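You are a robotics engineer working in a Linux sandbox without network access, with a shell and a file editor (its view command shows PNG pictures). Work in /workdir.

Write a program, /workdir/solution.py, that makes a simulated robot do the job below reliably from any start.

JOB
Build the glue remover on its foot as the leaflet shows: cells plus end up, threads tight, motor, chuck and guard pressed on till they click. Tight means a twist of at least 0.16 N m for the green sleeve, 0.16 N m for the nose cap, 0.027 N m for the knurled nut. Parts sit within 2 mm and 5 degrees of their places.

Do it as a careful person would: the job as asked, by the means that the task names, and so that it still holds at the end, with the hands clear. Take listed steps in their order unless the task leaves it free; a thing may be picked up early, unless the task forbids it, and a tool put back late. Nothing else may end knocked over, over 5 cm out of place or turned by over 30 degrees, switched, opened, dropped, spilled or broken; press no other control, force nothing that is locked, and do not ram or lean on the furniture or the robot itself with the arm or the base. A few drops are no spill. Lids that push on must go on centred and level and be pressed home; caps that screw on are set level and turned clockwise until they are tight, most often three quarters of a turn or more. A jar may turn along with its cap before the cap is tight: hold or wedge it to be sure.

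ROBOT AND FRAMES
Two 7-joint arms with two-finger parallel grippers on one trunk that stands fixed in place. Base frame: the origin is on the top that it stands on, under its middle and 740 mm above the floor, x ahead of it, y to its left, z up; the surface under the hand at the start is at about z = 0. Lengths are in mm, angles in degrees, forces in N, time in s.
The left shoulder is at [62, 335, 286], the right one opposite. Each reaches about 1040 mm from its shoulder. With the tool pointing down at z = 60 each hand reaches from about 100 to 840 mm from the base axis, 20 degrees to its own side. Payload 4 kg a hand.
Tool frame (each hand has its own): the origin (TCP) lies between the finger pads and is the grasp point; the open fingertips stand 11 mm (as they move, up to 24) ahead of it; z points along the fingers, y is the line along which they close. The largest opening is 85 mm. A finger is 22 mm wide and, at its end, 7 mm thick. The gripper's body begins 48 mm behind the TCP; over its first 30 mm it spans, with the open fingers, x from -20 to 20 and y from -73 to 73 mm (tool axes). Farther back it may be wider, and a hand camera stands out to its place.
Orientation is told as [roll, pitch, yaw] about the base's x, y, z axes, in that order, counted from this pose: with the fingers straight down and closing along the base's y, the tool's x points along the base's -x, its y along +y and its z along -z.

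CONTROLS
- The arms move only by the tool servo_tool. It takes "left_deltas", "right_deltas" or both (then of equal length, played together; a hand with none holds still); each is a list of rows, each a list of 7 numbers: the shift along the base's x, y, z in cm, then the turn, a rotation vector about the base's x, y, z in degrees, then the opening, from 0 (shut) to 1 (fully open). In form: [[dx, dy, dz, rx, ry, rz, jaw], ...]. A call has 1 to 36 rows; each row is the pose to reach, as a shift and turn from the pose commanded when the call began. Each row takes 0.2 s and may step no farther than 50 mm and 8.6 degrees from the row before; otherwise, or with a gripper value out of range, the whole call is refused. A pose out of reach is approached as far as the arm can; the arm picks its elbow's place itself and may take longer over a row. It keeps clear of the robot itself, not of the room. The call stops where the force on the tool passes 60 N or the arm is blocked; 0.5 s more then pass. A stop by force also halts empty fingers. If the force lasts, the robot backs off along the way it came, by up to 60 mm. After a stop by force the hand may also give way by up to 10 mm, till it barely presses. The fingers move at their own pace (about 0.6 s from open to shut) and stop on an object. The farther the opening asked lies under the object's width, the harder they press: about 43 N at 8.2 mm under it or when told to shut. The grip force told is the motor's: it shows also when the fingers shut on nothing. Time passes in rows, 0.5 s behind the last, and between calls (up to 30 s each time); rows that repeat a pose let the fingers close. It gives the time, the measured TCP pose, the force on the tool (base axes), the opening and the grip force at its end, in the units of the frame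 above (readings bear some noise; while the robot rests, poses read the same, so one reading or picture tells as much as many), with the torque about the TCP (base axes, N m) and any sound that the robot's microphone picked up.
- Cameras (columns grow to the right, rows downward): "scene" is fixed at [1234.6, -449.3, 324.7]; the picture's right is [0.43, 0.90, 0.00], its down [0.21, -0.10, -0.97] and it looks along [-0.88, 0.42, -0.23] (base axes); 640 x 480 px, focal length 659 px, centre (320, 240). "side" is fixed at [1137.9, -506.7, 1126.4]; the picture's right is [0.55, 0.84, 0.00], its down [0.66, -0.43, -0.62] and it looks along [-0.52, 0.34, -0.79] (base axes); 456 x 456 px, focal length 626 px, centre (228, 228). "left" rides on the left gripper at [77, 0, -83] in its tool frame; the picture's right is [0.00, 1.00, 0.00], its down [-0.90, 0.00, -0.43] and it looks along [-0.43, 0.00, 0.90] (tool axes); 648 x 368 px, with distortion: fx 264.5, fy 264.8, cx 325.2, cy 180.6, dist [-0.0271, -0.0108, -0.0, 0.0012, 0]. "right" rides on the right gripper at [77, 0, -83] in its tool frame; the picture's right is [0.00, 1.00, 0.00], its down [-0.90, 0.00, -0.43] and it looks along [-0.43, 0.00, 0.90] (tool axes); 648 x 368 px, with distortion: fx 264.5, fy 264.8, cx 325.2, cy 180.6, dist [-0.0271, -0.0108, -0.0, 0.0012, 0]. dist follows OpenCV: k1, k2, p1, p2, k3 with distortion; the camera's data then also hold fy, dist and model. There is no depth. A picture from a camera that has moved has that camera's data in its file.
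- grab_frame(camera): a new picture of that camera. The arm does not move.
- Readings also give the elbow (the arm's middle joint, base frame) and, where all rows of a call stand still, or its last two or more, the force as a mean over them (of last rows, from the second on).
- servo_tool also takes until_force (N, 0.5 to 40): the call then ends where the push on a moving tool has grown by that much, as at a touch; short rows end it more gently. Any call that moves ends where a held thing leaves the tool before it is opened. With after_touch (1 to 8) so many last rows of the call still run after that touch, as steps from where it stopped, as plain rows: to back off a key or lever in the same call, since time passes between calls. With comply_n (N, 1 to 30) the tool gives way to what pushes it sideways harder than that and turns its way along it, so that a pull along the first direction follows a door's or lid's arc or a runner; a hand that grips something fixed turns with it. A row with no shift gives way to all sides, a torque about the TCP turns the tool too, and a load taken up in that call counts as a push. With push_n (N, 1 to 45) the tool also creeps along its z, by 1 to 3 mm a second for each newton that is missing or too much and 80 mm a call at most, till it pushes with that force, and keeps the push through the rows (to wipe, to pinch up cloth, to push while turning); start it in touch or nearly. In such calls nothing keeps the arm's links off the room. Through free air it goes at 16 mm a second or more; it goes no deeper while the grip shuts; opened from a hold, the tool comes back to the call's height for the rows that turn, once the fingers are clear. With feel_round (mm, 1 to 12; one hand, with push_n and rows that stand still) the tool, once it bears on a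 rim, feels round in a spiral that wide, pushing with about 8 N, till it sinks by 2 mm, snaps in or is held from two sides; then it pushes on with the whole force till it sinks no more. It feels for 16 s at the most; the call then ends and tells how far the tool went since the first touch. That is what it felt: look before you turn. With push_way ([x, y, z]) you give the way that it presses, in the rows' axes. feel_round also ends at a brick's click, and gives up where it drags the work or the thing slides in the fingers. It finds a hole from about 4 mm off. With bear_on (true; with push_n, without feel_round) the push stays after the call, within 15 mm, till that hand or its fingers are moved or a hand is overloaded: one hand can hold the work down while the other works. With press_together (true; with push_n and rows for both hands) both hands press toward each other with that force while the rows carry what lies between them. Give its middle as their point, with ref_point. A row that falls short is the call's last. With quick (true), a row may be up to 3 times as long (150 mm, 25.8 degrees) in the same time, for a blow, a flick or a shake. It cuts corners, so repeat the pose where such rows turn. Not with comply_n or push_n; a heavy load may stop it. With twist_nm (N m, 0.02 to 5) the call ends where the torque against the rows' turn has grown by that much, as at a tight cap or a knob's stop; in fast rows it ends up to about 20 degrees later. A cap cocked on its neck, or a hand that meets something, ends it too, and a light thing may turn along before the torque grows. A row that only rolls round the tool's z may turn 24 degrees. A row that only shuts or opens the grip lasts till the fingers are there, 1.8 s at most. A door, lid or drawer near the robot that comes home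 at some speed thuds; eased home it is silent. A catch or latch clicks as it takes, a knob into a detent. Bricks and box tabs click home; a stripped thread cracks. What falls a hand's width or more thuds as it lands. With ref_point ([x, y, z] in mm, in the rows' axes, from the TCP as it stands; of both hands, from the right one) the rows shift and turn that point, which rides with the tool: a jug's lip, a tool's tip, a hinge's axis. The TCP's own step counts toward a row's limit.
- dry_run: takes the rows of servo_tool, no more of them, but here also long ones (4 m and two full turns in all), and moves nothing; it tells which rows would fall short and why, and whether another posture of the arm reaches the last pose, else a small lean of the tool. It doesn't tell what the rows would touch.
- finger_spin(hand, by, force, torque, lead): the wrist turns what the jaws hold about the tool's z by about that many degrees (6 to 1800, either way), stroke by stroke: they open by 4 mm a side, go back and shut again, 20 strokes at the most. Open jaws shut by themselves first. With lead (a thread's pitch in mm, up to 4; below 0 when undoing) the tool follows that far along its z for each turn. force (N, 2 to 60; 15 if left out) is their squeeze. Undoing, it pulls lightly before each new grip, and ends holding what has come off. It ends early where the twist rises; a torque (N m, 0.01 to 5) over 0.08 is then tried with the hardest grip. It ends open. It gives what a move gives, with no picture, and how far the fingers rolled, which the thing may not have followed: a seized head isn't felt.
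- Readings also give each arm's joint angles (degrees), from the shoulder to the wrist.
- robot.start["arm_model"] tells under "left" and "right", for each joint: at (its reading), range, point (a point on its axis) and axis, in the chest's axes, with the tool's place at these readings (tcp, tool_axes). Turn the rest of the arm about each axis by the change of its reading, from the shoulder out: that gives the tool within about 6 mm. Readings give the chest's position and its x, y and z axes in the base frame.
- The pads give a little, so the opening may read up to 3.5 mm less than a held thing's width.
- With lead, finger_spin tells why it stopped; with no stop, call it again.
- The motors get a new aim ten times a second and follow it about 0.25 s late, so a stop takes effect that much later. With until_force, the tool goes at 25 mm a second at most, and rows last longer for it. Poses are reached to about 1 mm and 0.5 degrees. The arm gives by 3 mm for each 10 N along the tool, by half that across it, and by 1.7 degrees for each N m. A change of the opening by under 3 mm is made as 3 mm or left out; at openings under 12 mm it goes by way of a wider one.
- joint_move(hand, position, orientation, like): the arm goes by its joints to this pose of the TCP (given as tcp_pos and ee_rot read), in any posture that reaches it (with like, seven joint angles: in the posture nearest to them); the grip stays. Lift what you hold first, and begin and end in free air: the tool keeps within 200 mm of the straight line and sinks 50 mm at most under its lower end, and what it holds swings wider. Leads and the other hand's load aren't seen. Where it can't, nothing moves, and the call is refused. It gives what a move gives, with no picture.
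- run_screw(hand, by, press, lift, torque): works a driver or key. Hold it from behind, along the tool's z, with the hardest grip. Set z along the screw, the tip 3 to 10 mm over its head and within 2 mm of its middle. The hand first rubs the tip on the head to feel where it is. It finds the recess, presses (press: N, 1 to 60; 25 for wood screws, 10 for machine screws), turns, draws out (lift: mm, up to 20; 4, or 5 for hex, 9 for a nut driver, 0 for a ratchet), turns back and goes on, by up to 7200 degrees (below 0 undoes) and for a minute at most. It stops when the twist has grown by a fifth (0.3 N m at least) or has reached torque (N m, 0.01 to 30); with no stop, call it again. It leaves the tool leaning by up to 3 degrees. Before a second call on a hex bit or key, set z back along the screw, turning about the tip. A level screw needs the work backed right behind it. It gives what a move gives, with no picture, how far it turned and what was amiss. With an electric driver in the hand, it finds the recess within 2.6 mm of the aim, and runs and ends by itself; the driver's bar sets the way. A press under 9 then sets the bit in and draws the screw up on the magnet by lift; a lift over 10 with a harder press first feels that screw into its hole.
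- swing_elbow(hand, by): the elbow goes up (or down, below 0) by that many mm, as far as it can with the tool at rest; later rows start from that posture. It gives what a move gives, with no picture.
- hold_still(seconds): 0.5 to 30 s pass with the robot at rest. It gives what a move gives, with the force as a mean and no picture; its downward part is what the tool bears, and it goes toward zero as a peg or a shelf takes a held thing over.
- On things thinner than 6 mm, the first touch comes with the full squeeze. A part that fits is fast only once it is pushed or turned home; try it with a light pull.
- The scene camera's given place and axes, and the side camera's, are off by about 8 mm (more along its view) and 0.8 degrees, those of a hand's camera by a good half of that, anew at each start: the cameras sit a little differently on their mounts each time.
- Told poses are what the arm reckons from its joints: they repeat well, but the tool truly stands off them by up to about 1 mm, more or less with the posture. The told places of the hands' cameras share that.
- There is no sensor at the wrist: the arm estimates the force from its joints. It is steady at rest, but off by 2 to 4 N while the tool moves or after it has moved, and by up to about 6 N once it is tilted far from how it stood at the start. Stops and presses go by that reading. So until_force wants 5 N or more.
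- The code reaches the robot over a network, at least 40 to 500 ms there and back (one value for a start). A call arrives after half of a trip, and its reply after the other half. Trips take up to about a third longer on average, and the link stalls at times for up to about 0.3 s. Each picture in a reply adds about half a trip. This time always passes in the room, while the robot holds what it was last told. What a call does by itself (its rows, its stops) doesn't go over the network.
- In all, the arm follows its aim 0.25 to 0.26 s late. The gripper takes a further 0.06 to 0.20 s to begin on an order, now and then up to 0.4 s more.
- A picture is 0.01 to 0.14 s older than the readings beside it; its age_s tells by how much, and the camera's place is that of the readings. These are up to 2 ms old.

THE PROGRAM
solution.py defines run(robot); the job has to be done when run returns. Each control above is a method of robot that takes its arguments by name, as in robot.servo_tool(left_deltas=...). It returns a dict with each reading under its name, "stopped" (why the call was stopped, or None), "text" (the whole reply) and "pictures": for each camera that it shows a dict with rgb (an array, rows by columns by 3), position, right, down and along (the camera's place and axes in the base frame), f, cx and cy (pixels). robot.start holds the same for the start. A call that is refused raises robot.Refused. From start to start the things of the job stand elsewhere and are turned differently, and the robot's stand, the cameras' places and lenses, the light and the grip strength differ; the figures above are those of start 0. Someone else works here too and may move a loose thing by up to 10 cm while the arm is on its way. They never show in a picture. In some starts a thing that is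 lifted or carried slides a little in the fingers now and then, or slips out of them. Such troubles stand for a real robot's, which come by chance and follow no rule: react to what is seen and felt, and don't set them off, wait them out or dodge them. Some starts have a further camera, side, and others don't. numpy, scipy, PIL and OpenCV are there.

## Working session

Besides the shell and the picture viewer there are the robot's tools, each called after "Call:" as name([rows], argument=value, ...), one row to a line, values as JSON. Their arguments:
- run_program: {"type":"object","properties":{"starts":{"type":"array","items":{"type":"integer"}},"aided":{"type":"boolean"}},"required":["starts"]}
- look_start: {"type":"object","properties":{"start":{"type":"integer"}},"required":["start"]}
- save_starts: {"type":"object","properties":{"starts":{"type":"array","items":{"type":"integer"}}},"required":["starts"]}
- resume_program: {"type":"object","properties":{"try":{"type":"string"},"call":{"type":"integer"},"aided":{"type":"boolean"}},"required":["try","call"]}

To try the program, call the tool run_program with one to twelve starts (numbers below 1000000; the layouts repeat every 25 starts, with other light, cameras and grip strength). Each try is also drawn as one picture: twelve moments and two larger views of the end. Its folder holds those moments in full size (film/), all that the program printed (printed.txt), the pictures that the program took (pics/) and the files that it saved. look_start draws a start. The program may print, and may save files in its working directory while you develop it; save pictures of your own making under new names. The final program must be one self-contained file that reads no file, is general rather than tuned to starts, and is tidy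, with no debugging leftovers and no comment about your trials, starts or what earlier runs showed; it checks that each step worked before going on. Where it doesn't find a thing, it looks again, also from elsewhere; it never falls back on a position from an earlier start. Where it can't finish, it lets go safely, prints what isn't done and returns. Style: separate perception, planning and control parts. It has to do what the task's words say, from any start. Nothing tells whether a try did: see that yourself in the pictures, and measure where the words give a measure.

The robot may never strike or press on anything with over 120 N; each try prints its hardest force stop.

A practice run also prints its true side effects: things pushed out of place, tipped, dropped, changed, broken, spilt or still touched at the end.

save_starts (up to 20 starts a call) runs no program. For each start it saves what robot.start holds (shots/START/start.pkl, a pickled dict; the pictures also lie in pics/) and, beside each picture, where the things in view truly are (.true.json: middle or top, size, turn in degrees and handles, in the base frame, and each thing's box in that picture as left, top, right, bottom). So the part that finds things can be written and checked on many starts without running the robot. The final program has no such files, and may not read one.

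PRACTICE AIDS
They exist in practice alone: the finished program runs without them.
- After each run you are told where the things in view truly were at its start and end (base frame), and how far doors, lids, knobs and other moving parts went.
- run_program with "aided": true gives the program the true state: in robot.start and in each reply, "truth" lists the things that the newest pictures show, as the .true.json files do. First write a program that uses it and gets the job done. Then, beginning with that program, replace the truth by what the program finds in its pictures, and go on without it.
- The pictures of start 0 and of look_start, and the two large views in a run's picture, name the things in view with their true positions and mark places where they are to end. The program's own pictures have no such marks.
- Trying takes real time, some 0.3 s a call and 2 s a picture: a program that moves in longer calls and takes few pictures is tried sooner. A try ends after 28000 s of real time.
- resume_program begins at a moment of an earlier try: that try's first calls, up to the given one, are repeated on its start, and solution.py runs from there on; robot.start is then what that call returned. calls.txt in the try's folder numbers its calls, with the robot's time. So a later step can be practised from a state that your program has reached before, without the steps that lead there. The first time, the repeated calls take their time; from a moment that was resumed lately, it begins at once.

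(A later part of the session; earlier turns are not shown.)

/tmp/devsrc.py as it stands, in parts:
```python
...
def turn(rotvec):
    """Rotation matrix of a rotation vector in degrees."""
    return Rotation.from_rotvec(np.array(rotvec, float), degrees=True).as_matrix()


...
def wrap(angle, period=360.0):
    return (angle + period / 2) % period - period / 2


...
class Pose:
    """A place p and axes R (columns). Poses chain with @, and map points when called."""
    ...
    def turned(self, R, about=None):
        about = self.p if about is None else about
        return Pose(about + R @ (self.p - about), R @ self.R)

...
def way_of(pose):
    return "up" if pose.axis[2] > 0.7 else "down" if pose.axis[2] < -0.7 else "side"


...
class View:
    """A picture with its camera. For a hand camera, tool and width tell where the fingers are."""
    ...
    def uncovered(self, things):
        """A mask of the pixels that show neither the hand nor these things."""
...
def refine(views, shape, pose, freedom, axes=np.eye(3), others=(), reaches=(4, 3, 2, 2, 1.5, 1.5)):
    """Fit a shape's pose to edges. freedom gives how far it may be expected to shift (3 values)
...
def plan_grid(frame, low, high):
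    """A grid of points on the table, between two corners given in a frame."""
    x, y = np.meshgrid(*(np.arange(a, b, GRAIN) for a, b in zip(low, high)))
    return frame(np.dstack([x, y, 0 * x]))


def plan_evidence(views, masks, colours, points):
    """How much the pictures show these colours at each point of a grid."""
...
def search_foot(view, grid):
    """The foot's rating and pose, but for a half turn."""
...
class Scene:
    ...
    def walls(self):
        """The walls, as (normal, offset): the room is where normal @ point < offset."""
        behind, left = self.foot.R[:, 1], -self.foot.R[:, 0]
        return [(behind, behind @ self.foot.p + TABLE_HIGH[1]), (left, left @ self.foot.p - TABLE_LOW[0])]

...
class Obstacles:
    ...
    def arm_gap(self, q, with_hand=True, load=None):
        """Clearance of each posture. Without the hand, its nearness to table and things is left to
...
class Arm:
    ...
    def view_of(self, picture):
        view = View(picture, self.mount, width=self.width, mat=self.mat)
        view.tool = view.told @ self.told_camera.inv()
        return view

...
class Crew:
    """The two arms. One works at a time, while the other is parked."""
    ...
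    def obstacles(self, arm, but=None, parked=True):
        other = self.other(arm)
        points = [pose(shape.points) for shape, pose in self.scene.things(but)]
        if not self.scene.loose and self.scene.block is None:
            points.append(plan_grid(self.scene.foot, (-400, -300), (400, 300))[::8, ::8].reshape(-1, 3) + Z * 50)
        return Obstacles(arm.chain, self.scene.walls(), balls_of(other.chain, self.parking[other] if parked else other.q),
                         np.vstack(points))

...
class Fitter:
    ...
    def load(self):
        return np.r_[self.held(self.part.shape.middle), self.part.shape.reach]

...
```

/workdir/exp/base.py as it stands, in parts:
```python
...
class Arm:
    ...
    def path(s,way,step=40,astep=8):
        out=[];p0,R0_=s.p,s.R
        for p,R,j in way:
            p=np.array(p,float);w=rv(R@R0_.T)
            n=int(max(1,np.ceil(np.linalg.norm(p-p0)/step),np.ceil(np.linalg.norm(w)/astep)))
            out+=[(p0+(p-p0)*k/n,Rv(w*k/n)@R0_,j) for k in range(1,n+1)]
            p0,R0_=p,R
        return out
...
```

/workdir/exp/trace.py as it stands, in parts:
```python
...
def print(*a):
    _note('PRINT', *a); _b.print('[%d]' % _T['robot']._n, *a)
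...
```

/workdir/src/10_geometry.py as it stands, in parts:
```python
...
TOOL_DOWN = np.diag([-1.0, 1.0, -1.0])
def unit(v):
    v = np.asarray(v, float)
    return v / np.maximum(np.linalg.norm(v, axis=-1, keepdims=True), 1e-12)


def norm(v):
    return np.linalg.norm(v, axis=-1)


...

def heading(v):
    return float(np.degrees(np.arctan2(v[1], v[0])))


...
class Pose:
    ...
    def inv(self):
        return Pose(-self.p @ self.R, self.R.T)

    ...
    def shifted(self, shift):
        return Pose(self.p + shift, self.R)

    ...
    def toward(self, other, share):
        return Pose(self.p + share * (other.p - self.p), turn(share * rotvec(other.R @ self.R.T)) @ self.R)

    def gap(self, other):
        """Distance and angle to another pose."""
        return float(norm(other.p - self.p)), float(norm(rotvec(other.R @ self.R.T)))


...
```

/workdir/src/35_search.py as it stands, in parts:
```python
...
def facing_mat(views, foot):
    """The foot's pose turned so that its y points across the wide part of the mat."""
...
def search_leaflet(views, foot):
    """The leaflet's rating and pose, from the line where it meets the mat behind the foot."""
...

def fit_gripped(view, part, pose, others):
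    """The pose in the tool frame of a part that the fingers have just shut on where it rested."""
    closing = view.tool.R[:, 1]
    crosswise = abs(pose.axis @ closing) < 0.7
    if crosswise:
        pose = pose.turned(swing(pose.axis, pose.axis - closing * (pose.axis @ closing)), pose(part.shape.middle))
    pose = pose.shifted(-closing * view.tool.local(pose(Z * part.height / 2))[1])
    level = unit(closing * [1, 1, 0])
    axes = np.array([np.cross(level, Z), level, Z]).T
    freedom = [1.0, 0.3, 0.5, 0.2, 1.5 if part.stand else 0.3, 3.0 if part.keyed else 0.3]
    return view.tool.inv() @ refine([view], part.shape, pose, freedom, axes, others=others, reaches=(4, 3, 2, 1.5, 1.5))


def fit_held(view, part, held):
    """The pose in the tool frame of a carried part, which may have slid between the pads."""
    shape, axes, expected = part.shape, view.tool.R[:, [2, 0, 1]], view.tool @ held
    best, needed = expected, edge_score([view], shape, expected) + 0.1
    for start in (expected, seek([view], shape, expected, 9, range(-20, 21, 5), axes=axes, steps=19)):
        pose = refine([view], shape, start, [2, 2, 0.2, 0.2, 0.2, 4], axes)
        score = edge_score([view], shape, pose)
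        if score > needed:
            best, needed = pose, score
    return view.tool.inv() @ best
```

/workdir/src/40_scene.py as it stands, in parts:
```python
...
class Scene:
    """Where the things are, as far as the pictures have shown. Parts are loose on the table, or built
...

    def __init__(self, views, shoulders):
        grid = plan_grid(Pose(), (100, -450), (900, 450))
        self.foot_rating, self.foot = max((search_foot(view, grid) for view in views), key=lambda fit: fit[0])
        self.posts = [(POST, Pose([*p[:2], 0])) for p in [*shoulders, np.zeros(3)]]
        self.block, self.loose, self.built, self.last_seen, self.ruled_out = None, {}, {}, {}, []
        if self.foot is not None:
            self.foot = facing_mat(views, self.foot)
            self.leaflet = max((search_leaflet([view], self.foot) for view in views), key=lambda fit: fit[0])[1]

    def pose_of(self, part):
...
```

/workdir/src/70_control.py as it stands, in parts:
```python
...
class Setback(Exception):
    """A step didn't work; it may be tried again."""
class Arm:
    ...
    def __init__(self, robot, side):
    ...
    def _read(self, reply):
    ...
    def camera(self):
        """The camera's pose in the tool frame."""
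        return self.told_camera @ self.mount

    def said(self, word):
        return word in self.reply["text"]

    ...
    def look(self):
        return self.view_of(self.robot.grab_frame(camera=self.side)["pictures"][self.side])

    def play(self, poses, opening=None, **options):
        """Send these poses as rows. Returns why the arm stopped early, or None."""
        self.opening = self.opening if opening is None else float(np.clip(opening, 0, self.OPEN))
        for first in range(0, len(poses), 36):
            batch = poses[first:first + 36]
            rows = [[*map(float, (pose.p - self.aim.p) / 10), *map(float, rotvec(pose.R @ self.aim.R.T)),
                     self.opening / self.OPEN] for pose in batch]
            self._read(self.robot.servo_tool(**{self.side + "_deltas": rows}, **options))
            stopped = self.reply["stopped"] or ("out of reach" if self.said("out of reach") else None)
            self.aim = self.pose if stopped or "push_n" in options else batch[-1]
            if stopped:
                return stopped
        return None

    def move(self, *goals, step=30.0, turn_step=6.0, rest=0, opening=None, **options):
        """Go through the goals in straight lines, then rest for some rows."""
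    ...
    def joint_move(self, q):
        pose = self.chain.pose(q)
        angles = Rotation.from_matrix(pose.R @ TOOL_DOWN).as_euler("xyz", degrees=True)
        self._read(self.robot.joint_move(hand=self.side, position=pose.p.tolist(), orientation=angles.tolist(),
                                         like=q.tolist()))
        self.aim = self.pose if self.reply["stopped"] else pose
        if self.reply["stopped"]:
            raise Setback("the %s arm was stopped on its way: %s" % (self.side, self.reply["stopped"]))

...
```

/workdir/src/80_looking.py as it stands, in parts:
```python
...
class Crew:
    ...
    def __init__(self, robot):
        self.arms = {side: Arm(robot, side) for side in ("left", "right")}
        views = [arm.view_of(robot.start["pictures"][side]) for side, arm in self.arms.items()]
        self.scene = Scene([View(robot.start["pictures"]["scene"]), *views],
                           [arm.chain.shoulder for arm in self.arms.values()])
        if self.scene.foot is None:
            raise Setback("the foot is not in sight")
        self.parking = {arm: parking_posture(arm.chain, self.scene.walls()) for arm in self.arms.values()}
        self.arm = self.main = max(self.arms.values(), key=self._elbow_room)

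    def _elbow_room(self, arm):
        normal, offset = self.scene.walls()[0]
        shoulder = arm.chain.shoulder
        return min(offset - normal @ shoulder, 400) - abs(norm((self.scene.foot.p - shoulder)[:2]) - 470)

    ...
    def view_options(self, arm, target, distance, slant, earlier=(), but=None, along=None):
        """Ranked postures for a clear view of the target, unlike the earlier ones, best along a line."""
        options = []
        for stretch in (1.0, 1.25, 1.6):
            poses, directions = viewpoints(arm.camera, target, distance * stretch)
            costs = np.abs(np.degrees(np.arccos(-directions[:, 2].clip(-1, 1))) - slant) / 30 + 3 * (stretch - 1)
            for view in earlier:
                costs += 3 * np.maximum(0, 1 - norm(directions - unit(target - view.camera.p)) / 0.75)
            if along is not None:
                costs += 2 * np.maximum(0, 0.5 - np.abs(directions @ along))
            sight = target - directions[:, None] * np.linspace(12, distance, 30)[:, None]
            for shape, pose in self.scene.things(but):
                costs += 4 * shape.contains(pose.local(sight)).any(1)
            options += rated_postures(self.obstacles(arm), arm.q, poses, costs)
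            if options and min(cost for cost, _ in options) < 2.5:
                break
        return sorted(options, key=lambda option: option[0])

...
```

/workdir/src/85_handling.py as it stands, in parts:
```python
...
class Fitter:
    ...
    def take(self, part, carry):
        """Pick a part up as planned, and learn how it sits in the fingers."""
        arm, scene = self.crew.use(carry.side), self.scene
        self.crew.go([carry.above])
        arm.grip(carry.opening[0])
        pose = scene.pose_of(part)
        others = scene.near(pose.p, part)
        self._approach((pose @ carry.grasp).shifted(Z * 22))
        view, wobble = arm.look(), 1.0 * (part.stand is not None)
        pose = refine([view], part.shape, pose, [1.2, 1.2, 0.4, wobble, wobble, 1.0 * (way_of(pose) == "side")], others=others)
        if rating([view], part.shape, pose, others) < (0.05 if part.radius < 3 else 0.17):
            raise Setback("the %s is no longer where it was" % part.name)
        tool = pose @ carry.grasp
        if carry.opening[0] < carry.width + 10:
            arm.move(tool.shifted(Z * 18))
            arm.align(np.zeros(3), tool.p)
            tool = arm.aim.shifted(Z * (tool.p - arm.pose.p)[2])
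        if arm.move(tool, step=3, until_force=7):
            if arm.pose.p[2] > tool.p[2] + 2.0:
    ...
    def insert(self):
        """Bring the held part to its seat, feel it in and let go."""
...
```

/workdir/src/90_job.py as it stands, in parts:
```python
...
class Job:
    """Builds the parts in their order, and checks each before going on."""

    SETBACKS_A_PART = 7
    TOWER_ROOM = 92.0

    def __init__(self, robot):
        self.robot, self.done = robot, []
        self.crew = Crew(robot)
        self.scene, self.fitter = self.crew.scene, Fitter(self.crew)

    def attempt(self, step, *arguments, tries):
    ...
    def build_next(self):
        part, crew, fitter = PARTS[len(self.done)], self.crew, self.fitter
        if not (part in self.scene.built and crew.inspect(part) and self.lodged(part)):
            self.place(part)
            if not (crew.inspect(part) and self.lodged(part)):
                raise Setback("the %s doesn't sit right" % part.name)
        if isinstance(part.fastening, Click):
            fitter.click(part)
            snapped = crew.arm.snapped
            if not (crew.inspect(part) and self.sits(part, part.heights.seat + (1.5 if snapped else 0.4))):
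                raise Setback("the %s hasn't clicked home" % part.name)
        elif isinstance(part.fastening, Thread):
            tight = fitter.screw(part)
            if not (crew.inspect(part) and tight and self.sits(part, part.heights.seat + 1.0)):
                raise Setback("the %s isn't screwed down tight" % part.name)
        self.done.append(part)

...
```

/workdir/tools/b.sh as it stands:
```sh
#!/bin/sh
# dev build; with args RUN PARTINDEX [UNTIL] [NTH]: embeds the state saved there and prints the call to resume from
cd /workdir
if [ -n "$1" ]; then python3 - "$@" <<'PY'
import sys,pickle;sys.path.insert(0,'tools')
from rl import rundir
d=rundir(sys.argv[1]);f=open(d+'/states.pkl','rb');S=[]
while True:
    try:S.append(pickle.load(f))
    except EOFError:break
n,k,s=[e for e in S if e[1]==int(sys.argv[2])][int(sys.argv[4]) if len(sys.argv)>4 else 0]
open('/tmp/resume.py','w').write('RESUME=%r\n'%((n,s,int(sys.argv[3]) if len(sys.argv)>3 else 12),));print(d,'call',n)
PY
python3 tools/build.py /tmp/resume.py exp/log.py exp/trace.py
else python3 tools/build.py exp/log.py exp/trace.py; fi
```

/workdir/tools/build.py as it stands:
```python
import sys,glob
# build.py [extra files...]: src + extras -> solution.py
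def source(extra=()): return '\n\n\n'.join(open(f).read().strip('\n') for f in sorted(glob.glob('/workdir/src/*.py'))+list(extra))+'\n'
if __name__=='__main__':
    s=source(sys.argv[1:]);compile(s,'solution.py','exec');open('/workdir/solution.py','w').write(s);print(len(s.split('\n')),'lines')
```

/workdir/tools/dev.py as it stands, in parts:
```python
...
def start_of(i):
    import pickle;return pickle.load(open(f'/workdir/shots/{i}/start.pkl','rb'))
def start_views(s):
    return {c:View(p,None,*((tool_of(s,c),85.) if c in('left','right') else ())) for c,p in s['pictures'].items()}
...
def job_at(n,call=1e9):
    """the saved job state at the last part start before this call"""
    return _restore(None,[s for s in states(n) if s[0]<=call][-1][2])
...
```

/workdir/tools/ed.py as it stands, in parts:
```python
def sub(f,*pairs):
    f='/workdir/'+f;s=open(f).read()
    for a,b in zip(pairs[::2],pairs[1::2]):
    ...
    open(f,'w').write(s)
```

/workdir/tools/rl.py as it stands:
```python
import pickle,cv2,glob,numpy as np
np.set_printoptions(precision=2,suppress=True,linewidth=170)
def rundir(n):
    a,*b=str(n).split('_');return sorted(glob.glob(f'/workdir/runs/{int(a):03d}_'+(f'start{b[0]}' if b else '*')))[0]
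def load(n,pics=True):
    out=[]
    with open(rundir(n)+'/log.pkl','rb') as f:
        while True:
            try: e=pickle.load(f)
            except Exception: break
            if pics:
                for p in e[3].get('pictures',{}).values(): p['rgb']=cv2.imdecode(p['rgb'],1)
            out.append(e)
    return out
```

View /workdir/v/a.png

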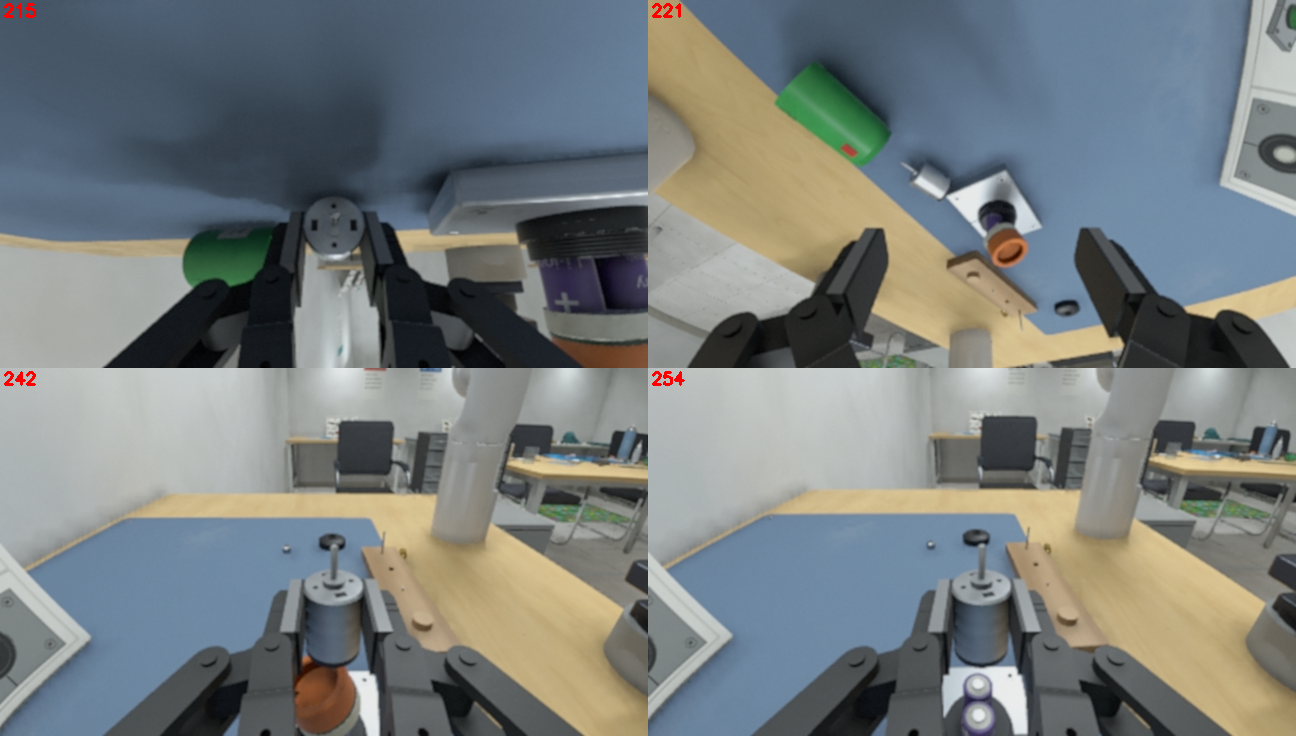

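```bash
cd /workdir && cat > /tmp/a.py <<'EOF'
exec(open('/workdir/tools/dev.py').read())
j=job_at('31_7',360);c=j.crew;a=c.arms['left'];prev=None
print(j.scene.foot,j.scene.foot.yaw,j.scene.leaflet,j.scene.leaflet.yaw,j.scene.walls())
for k,name,kw,o,dt in load('31_7',False):
    if name=='joint_move' and o['stopped'] and 'limit' in o['stopped']:
        q=np.array(o['left_joint angles']);ob=c.obstacles(a)
        print(k,'from',np.round(prev['left_joint angles']),'to',np.round(kw['like']),'at',q.round(),o['left_tcp_pos'],o['left_elbow'],o['left_wrist_force'],'gap',ob.arm_gap(q).round(),ob.arm_gap(np.linspace(prev['left_joint angles'],kw['like'],8)).round(), o.get('heard'))
    if 'left_tcp_pos' in o: prev=o
EOF
OMP_NUM_THREADS=1 python3 /tmp/a.py; ls runs/031_start7 runs/031_start7/film; grep -n -E '^ *(341|342|343) ' runs/031_start7/calls.txt | cut -c1-300
```

```text
(315.4, 49.5, 0.3) 90.02105848659028 (501.2, -339.9, -0.0) -174.3410920386142 [(array([-1., -0.,  0.]), np.float64(164.58592178751167)), (array([ 0., -1., -0.]), np.float64(650.5897593394545))]
343 from [  42.   68.    2.   29.  -14.   73. -129.] to [  -8.   38.    0.   88.    1.   55. -113.] at [  33.   57.    2.   47.  -10.   66. -125.] [640.2, -82.2, 133.7] [360.1, 144.1, 515.2] [-3.8, 2.0, 0.7] gap [105.] [37. 85. 87. 89. 91. 93. 86. 95.] None
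358 from [   7.   52.    1.   58.  -14.   60. -121.] to [ -27.   44.   -0.   77.    0.   60. -123.] at [  -1.   43.    6.   73.  -15.   56. -130.] [678.1, 334.3, 150.7] [348.0, 341.9, 592.0] [-0.3, -2.2, 2.1] gap [121.] [104. 102.  99.  98.  96.  95.  95.  95.] None
513 from [   7.   52.    1.   58.  -14.   61. -121.] to [ -27.   44.   -0.   77.    0.   60. -123.] at [   2.   44.    8.   71.  -10.   58. -132.] [680.9, 336.9, 150.2] [353.2, 327.0, 587.1] [-0.4, -6.7, 1.6] gap [121.] [104. 102.  99.  98.  96.  95.  95.  95.] None
587 from [  -2.   42.    0.   78.  -14.   51. -113.] to [ -43.   23.    0.  116.    1.   41. -107.] at [   2.   37.    4.   86.   -3.   47. -117.] [627.4, 330.4, 147.0] [311.1, 326.0, 622.9] [0.0, -7.3, 0.7] gap [103.] [110. 107. 105. 103. 101.  99.  97.  95.] None
588 from [   2.   37.    4.   86.   -3.   47. -117.] to [-38.  25.   2. 110.  -1.  40. -79.] at [   5.   33.    6.   92.    2.   44. -112.] [609.0, 345.8, 160.6] [286.9, 315.9, 639.9] [0.1, -7.3, 2.7] gap [116.] [103. 115. 116. 115. 113. 112. 110. 109.] None
589 from [   5.   33.    6.   92.    2.   44. -112.] to [ -27.   44.   -0.   77.    0.   60. -123.] at [   4.   34.    4.   89.    5.   46. -117.] [615.7, 345.7, 158.9] [295.9, 317.1, 633.9] [0.3, -3.1, -1.0] gap [115.] [116. 126. 120. 115. 110. 105. 100.  95.] None
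645 from [  34.   39.    1.   89.  -10.   48. -117.] to [  -8.   38.    0.   88.    1.   55. -113.] at [  -0.   38.    2.   88.   -3.   53. -112.] [577.0, 334.4, 123.2] [318.9, 337.0, 617.1] [-0.2, -3.4, 0.4] gap [83.] [86. 87. 88. 89. 84. 70. 84. 95.] None
649 from [   1.   45.    2.   73.   -7.   57. -132.] to [ -43.   22.    0.  118.    0.   40. -137.] at [   4.   37.    6.   85.   -3.   51. -144.] [617.9, 343.4, 149.9] [311.8, 319.8, 622.0] [0.9, -5.8, 0.2] gap [108.] [97. 98. 98. 98. 98. 98. 96. 95.] None
655 from [ -2.  30.   3.  90.  -3.  50. -83.] to [-39.  22.   2. 112.  -1.  42. -48.] at [ -3.  27.   3.  96.  -4.  47. -80.] [572.4, 369.3, 188.9] [249.1, 345.0, 661.1] [-0.5, -3.7, -2.0] gap [160.] [153. 149. 144. 140. 135. 131. 127. 122.] None
663 from [  7.  46.  -2.  73. -12.  54. -79.] to [-27.  46.   0.  72.   1.  63. -64.] at [  9.  44.   7.  75.  -0.  54. -88.] [663.9, 301.9, 130.9] [350.0, 293.0, 588.0] [-1.5, -9.0, -0.9] gap [96.] [95. 93. 91. 92. 92. 93. 94. 95.] None
runs/031_start7:
calls.txt
film
film.png
log.pkl
pics
printed.txt
solution.py
states.pkl
trace.txt

runs/031_start7/film:
00_0s.png
01_49s.png
02_121s.png
03_196s.png
04_274s.png
05_382s.png
06_531s.png
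07_757s.png
08_994s.png
09_1225s.png
10_1434s.png
11_1664s.png
341:341 818.3 s joint_move
342:342 818.6 s grab_frame
343:343 821.4 s joint_move
```

```bash
cd /workdir && ls shots | tr '\n' ' '; cat > /tmp/a.py <<'EOF'
exec(open('/workdir/tools/dev.py').read())
import json,os
class R: pass
for i in sorted(map(int,os.listdir('/workdir/shots'))):
    s=start_of(i);r=R();r.start=s;t=time.time()
    c=Crew(r);S=c.scene
    T=[t for f in glob.glob(f'/workdir/shots/{i}/pics/*.true.json') for t in (lambda j:j if isinstance(j,list) else j.get('things',[]))(json.load(open(f))) if t['name']=='leaflet']
    views=[View(s['pictures']['scene'])]+[a.view_of(s['pictures'][h]) for h,a in c.arms.items()]
    def mb(frame,v):
        grid = plan_grid(frame, (-400, 125), (400, 200));return plan_evidence(v, [view.uncovered([]) for view in v], ("mat",), grid).mean()
    print(i,'foot',S.foot,round(S.foot.yaw),round(S.foot_rating,2),'leaf err',(S.leaflet.p-T[0]['centre'])[:2].round(),round(wrap(S.leaflet.yaw-T[0]['yaw'])),'mat',[round(float(mb(f,views)),2) for f in(S.foot,S.foot.turned(turn(Z*180)))],c.main.side,'side' in s['pictures'])
EOF
OMP_NUM_THREADS=1 python3 /tmp/a.py
```

```text
0 1 10 11 12 13 14 15 16 17 18 19 2 20 21 22 23 24 25 26 3 4 5 50 6 7 8 9 0 foot (391.5, -35.6, -0.0) 0 0.67 leaf err [-0. -3.] 0 mat [0.89, 0.0] right True
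1 foot (499.3, -27.2, -0.0) -1 0.65 leaf err [4. 3.] 1 mat [0.89, 0.0] right True
2 foot (499.3, -24.0, -0.0) 0 0.58 leaf err [25.  0.] 1 mat [0.74, 0.0] right True
3 foot (604.0, 29.5, 0.0) 180 0.55 leaf err [-18.   8.] 1 mat [0.89, 0.0] left True
4 foot (497.7, -33.5, -0.0) 0 0.58 leaf err [1. 3.] 0 mat [0.71, 0.0] right True
5 foot (491.4, -27.6, -0.0) 0 0.63 leaf err [-69.  64.] 0 mat [0.66, 0.0] right True
6 foot (498.6, -44.5, 0.0) 0 0.58 leaf err [-15.  25.] 0 mat [0.93, 0.0] right True
7 foot (312.1, 24.5, -0.0) 178 0.22 leaf err [-119. -487.] -89 mat [0.55, 0.27] left True
8 foot (499.0, -37.8, -0.0) 0 0.64 leaf err [ 49. -50.] 2 mat [0.84, 0.0] right True
9 foot (604.8, 40.9, -0.0) 179 0.54 leaf err [ 28. -45.] -1 mat [0.92, 0.0] left True
10 foot (498.6, -33.9, -0.0) 0 0.65 leaf err [-7.  1.] -1 mat [0.82, 0.0] right True
11 foot (400.3, -34.3, -0.0) 0 0.62 leaf err [-23. -28.] -1 mat [0.49, 0.0] right True
12 foot (498.4, -37.7, -0.0) -1 0.62 leaf err [26.  2.] 0 mat [0.9, 0.0] right True
13 foot (502.7, -39.1, -0.0) 0 0.61 leaf err [ 19. -36.] 3 mat [0.89, 0.0] right True
14 foot (495.0, -44.8, -0.0) 0 0.57 leaf err [ 44. -29.] 1 mat [0.91, 0.0] right True
15 foot (595.8, 33.6, -0.0) 179 0.52 leaf err [-2.  7.] -1 mat [0.55, 0.0] left True
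16 foot (503.5, -39.5, -0.0) 0 0.63 leaf err [-13.  27.] 1 mat [0.83, 0.0] right True
17 foot (264.3, -23.8, -0.0) -90 0.54 leaf err [  4. -21.] 0 mat [0.92, 0.0] left True
18 foot (320.7, 143.1, -0.0) -90 0.61 leaf err [ 2. -5.] 0 mat [0.74, 0.0] right True
19 foot (498.1, -41.1, -0.0) 0 0.59 leaf err [-19.  31.] 0 mat [0.94, 0.0] right True
20 foot (502.3, -35.2, -0.0) 0 0.59 leaf err [ 77. -52.] 2 mat [0.74, 0.0] right True
21 foot (400.0, -35.9, -0.0) -1 0.62 leaf err [-19.  24.] 1 mat [0.76, 0.0] right True
22 foot (599.2, 31.7, -0.0) -180 0.64 leaf err [-17.   7.] 1 mat [0.92, 0.0] left True
23 foot (497.4, -35.0, -0.0) 0 0.65 leaf err [ 48. -44.] 2 mat [0.79, 0.0] right True
24 foot (314.1, 141.7, -0.0) -90 0.57 leaf err [-8.  6.] 0 mat [0.87, 0.0] right True
25 foot (400.5, -33.4, -0.0) 0 0.62 leaf err [-6. 13.] 0 mat [0.89, 0.0] right True
26 foot (491.0, -30.1, -0.0) 0 0.65 leaf err [  7. -16.] 2 mat [0.88, 0.0] right True
50 foot (391.9, -38.3, -0.0) 0 0.66 leaf err [31. 40.] 0 mat [0.89, 0.0] right True
```

```bash
cd /workdir && python3 tools/mont.py v/a.png 2 0.9 shots/7/pics/*scene.png shots/7/pics/*side.png shots/7/pics/*left.png shots/7/pics/*right.png; cat > /tmp/a.py <<'EOF'
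exec(open('/workdir/tools/dev.py').read())
import os
grid = plan_grid(Pose(), (100, -450), (900, 450))
for i in (7,3,9,15,17,18,24,0):
    s=start_of(i);print(i,s['left_tcp_pos'],s['right_tcp_pos'],[(c,round(float(r),2),p,p and round(p.yaw)) for c,v in start_views(s).items() for r,p in [search_foot(v,grid)]])
EOF
OMP_NUM_THREADS=1 python3 /tmp/a.py
```

```text
7 [447.7, 104.3, 278.9] [483.3, -248.1, 318.6] [('scene', 0.22, (312.1, 24.5, -0.0), -2), ('right', 0.13, (570.9, -22.4, -0.0), 89), ('left', 0.14, (684.4, 169.9, -0.0), 67), ('side', 0.6, (311.4, 39.9, -0.0), 90)]
3 [425.1, 175.7, 327.8] [402.1, -223.1, 291.3] [('scene', 0.14, (565.3, 38.3, 0.0), 1), ('right', 0.18, (596.4, 36.7, -0.0), 9), ('left', 0.55, (604.0, 29.5, 0.0), 0), ('side', 0.58, (593.0, 36.7, -0.0), 0)]
9 [408.1, 211.4, 349.1] [430.7, -161.1, 264.8] [('scene', 0.18, (610.4, -5.0, -0.0), 90), ('right', 0.25, (499.2, -249.0, 0.0), 176), ('left', 0.54, (604.8, 40.9, -0.0), -1), ('side', 0.57, (594.5, 41.0, -0.0), 0)]
15 [430.9, 159.8, 297.8] [407.7, -212.8, 335.3] [('scene', 0.24, (602.8, 48.7, 0.0), 168), ('right', 0.18, (581.1, 15.9, -0.0), 91), ('left', 0.52, (595.8, 33.6, -0.0), -1), ('side', 0.6, (598.5, 31.3, -0.0), 0)]
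17 [454.1, 297.7, 302.0] [446.0, -112.4, 281.9] [('scene', 0.54, (264.3, -23.8, -0.0), 90), ('right', 0.16, (550.1, -89.4, -0.0), 176), ('left', 0.14, (346.7, 224.4, 0.0), 30), ('side', 0.54, (260.6, 9.9, -0.0), 90)]
18 [473.3, 266.3, 257.8] [448.9, -100.5, 312.9] [('scene', 0.55, (321.4, 140.9, -0.0), 89), ('right', 0.61, (320.7, 143.1, -0.0), 90), ('left', 0.12, (679.6, 238.7, -0.0), 137), ('side', 0.21, (316.5, 139.9, -0.0), 90)]
24 [554.2, 394.9, 285.5] [366.7, -84.2, 354.9] [('scene', 0.47, (307.8, 118.8, -0.0), 89), ('right', 0.57, (314.1, 141.7, -0.0), 90), ('left', 0.17, (807.6, 410.4, -0.0), 7), ('side', 0.16, (335.4, 170.1, -0.0), 0)]
0 [367.3, 81.7, 350.9] [402.5, -222.2, 352.6] [('scene', 0.47, (390.3, -34.5, -0.0), -180), ('right', 0.67, (391.5, -35.6, -0.0), 0), ('left', 0.65, (397.1, -43.2, -0.0), 0), ('side', 0.53, (393.0, -29.0, -0.0), 0)]
```

View /workdir/v/a.png

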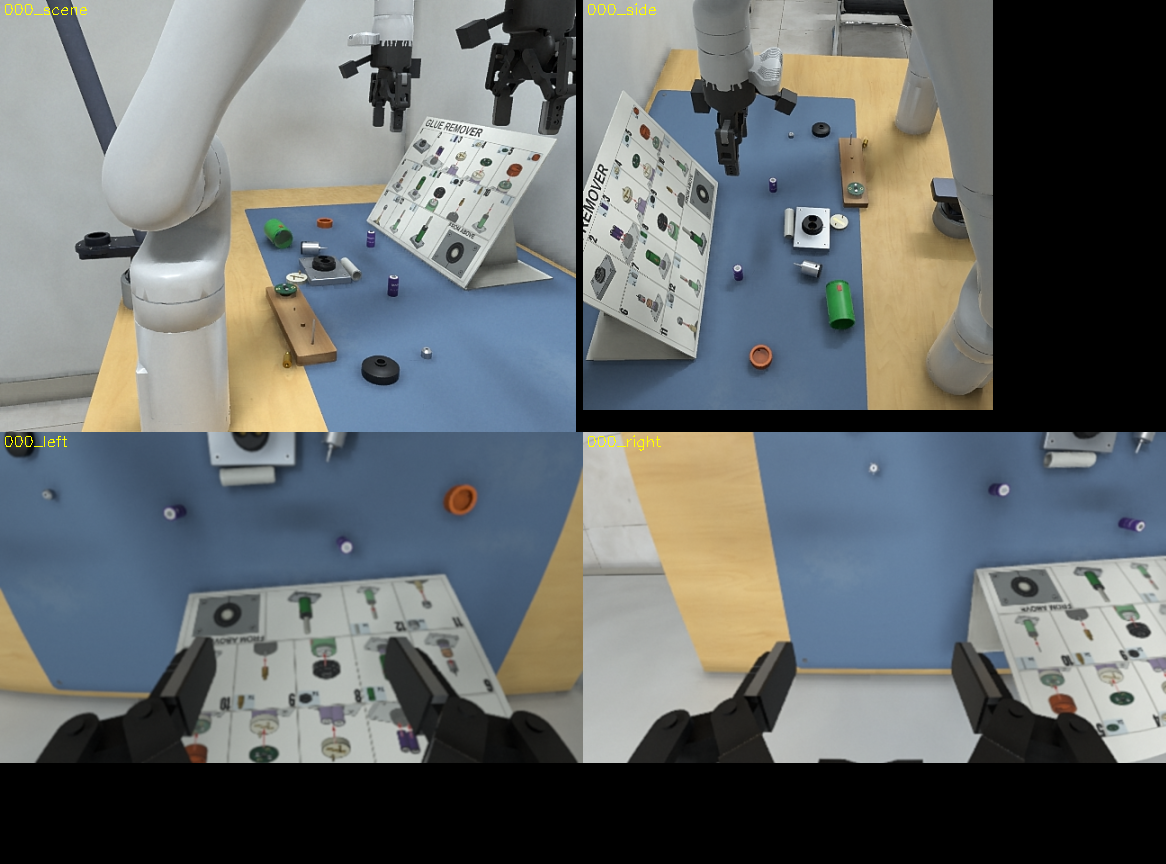

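```bash
cd /workdir && cat > /tmp/e.py <<'EOF'
import sys;sys.path.insert(0,'/workdir/tools')
from ed import sub
sub('src/10_geometry.py','''def heading(v):''','''def angles_of(R):
    """Roll, pitch and yaw of a rotation matrix."""
    pitch, yaw = float(np.degrees(np.arctan2(-R[2, 0], np.hypot(R[0, 0], R[1, 0])))), heading(R[:, 0])
    return [heading(((turn(Z * yaw) @ turn(Y * pitch)).T @ R)[1:, 1]), pitch, yaw]


def heading(v):''')
sub('src/70_control.py','''        angles = Rotation.from_matrix(pose.R @ TOOL_DOWN).as_euler("xyz", degrees=True)
        self._read(self.robot.joint_move(hand=self.side, position=pose.p.tolist(), orientation=angles.tolist(),
                                         like=q.tolist()))''','''        self._read(self.robot.joint_move(hand=self.side, position=pose.p.tolist(),
                                         orientation=angles_of(pose.R @ TOOL_DOWN), like=q.tolist()))''',
'''            self.aim = self.pose if stopped or "push_n" in options else batch[-1]
''','''            if self.said("lies on the row's line"):
                way = [self.aim, *batch]
                self.aim = min((a.toward(b, share) for a, b in zip(way, batch) for share in np.linspace(0, 1, 11)),
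                               key=lambda pose: sum(pose.gap(self.pose)))
            else:
                self.aim = self.pose if stopped or "push_n" in options else batch[-1]
''')
sub('src/40_scene.py','''    def __init__(self, views, shoulders):
        grid = plan_grid(Pose(), (100, -450), (900, 450))
        self.foot_rating, self.foot = max((search_foot(view, grid) for view in views), key=lambda fit: fit[0])
        self.posts''','''    def __init__(self, views, foot, shoulders):
        self.foot = facing_mat(views, foot)
        self.leaflet = max((search_leaflet([view], self.foot) for view in views), key=lambda fit: fit[0])[1]
        self.posts''','''        if self.foot is not None:
            self.foot = facing_mat(views, self.foot)
            self.leaflet = max((search_leaflet([view], self.foot) for view in views), key=lambda fit: fit[0])[1]
''','')
sub('src/80_looking.py','''        views = [arm.view_of(robot.start["pictures"][side]) for side, arm in self.arms.items()]
        self.scene = Scene([View(robot.start["pictures"]["scene"]), *views],
                           [arm.chain.shoulder for arm in self.arms.values()])
        if self.scene.foot is None:
            raise Setback("the foot is not in sight")
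''','''        views = [self.arms[name].view_of(picture) if name in self.arms else View(picture)
                 for name, picture in robot.start["pictures"].items()]
        self.scene = Scene(*self._spot_foot(views), [arm.chain.shoulder for arm in self.arms.values()])
''','''    def _elbow_room(self, arm):''','''    def _spot_foot(self, views):
        """Search these views for the foot, and more from above if need be. Gives all views and its pose."""
        grid, more = plan_grid(Pose(), (100, -450), (900, 450)), self._look_round()
        fits = [search_foot(view, grid) for view in views]
        while max(score for score, _ in fits) < 0.48 and (view := next(more, None)):
            views.append(view)
            fits.append(search_foot(view, grid))
        score, foot = max(fits, key=lambda fit: fit[0])
        if score < 0.35:
            raise Setback("the foot is not in sight")
        return views, foot

    def _look_round(self):
        """Pictures to all sides from the raised hands."""
        for arm in self.arms.values():
            arm.move(arm.aim.shifted(Z * max(420 - arm.aim.p[2], 0)))
            for roll in np.sign(arm.q[6]) * np.array([135, 45, -45, -135]):
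                arm.joint_move(np.r_[arm.q[:6], roll])
                yield arm.look()

    def _elbow_room(self, arm):''')
sub('src/35_search.py','''        if score > needed:
            best, needed = pose, score''','''        if score > needed + 0.15 and part.radius > 3:
            best, needed = pose, score - 0.15''')
sub('src/85_handling.py','''        pose = refine([view], part.shape, pose, [1.2, 1.2, 0.4, wobble, wobble, 1.0 * (way_of(pose) == "side")], others=others)
''','''        freedom = [0.15 if part.radius < 3 else 1.0, 1.2, 0.2, wobble, 0, 1.0 * (way_of(pose) == "side")]
        pose = refine([view], part.shape, pose, freedom, level_axes(view.tool), others)
''')
sub('src/35_search.py','''    level = unit(closing * [1, 1, 0])
    axes = np.array([np.cross(level, Z), level, Z]).T
    freedom = [1.0, 0.3, 0.5, 0.2, 1.5 if part.stand else 0.3, 3.0 if part.keyed else 0.3]
    return view.tool.inv() @ refine([view], part.shape, pose, freedom, axes, others=others, reaches=(4, 3, 2, 1.5, 1.5))''','''    freedom = [0.05 if part.radius < 3 else 1.0, 0.3, 0.3, 0.2, 0.3, 3.0 if part.keyed else 0.3]
    return view.tool.inv() @ refine([view], part.shape, pose, freedom, level_axes(view.tool), others, (4, 3, 2, 1.5, 1.5))''',
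'''def fit_gripped(''','''def level_axes(tool):
    """Upright axes whose y is nearest to the line along which the fingers close."""
    closing = unit(tool.R[:, 1] * [1, 1, 0])
    return np.array([np.cross(closing, Z), closing, Z]).T


def fit_gripped(''')
sub('src/80_looking.py','''                costs += 3 * np.maximum(0, 1 - norm(directions - unit(target - view.camera.p)) / 0.75)
''','''                before = unit(target - view.camera.p)
                costs += 3 * np.maximum(0, 1 - norm(directions - before) / 0.75)
                if but is not None and but.radius < 3 and along is None:
                    costs += 2.5 * np.abs(unit(directions[:, :2]) @ unit(before[:2]))
''')
sub('src/90_job.py','''part.heights.seat + 1.0)):''','''part.heights.seat + 1.9)):''')
sub('src/90_job.py','''    SETBACKS_A_PART = 7''','''    SETBACKS_A_PART = 3''')
EOF
python3 /tmp/e.py; tools/b.sh; python3 tools/names.py; python3 - <<'EOF'
import sys;sys.path.insert(0,'/workdir/tools')
from rl import *
import collections
for n in('31_0','31_2'):
    T=collections.Counter();N=collections.Counter()
    for k,name,kw,o,dt in load(n,False): T[name]+=dt;N[name]+=1
    print(n,{k:(N[k],round(v)) for k,v in T.items()})
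EOF
```

```text
2386 lines
31_0 {'start': (1, 0), 'joint_move': (208, 360), 'grab_frame': (128, 71), 'servo_tool': (222, 317), 'finger_spin': (8, 182)}
31_2 {'start': (1, 0), 'joint_move': (231, 396), 'grab_frame': (139, 72), 'servo_tool': (279, 395), 'finger_spin': (23, 519)}
```

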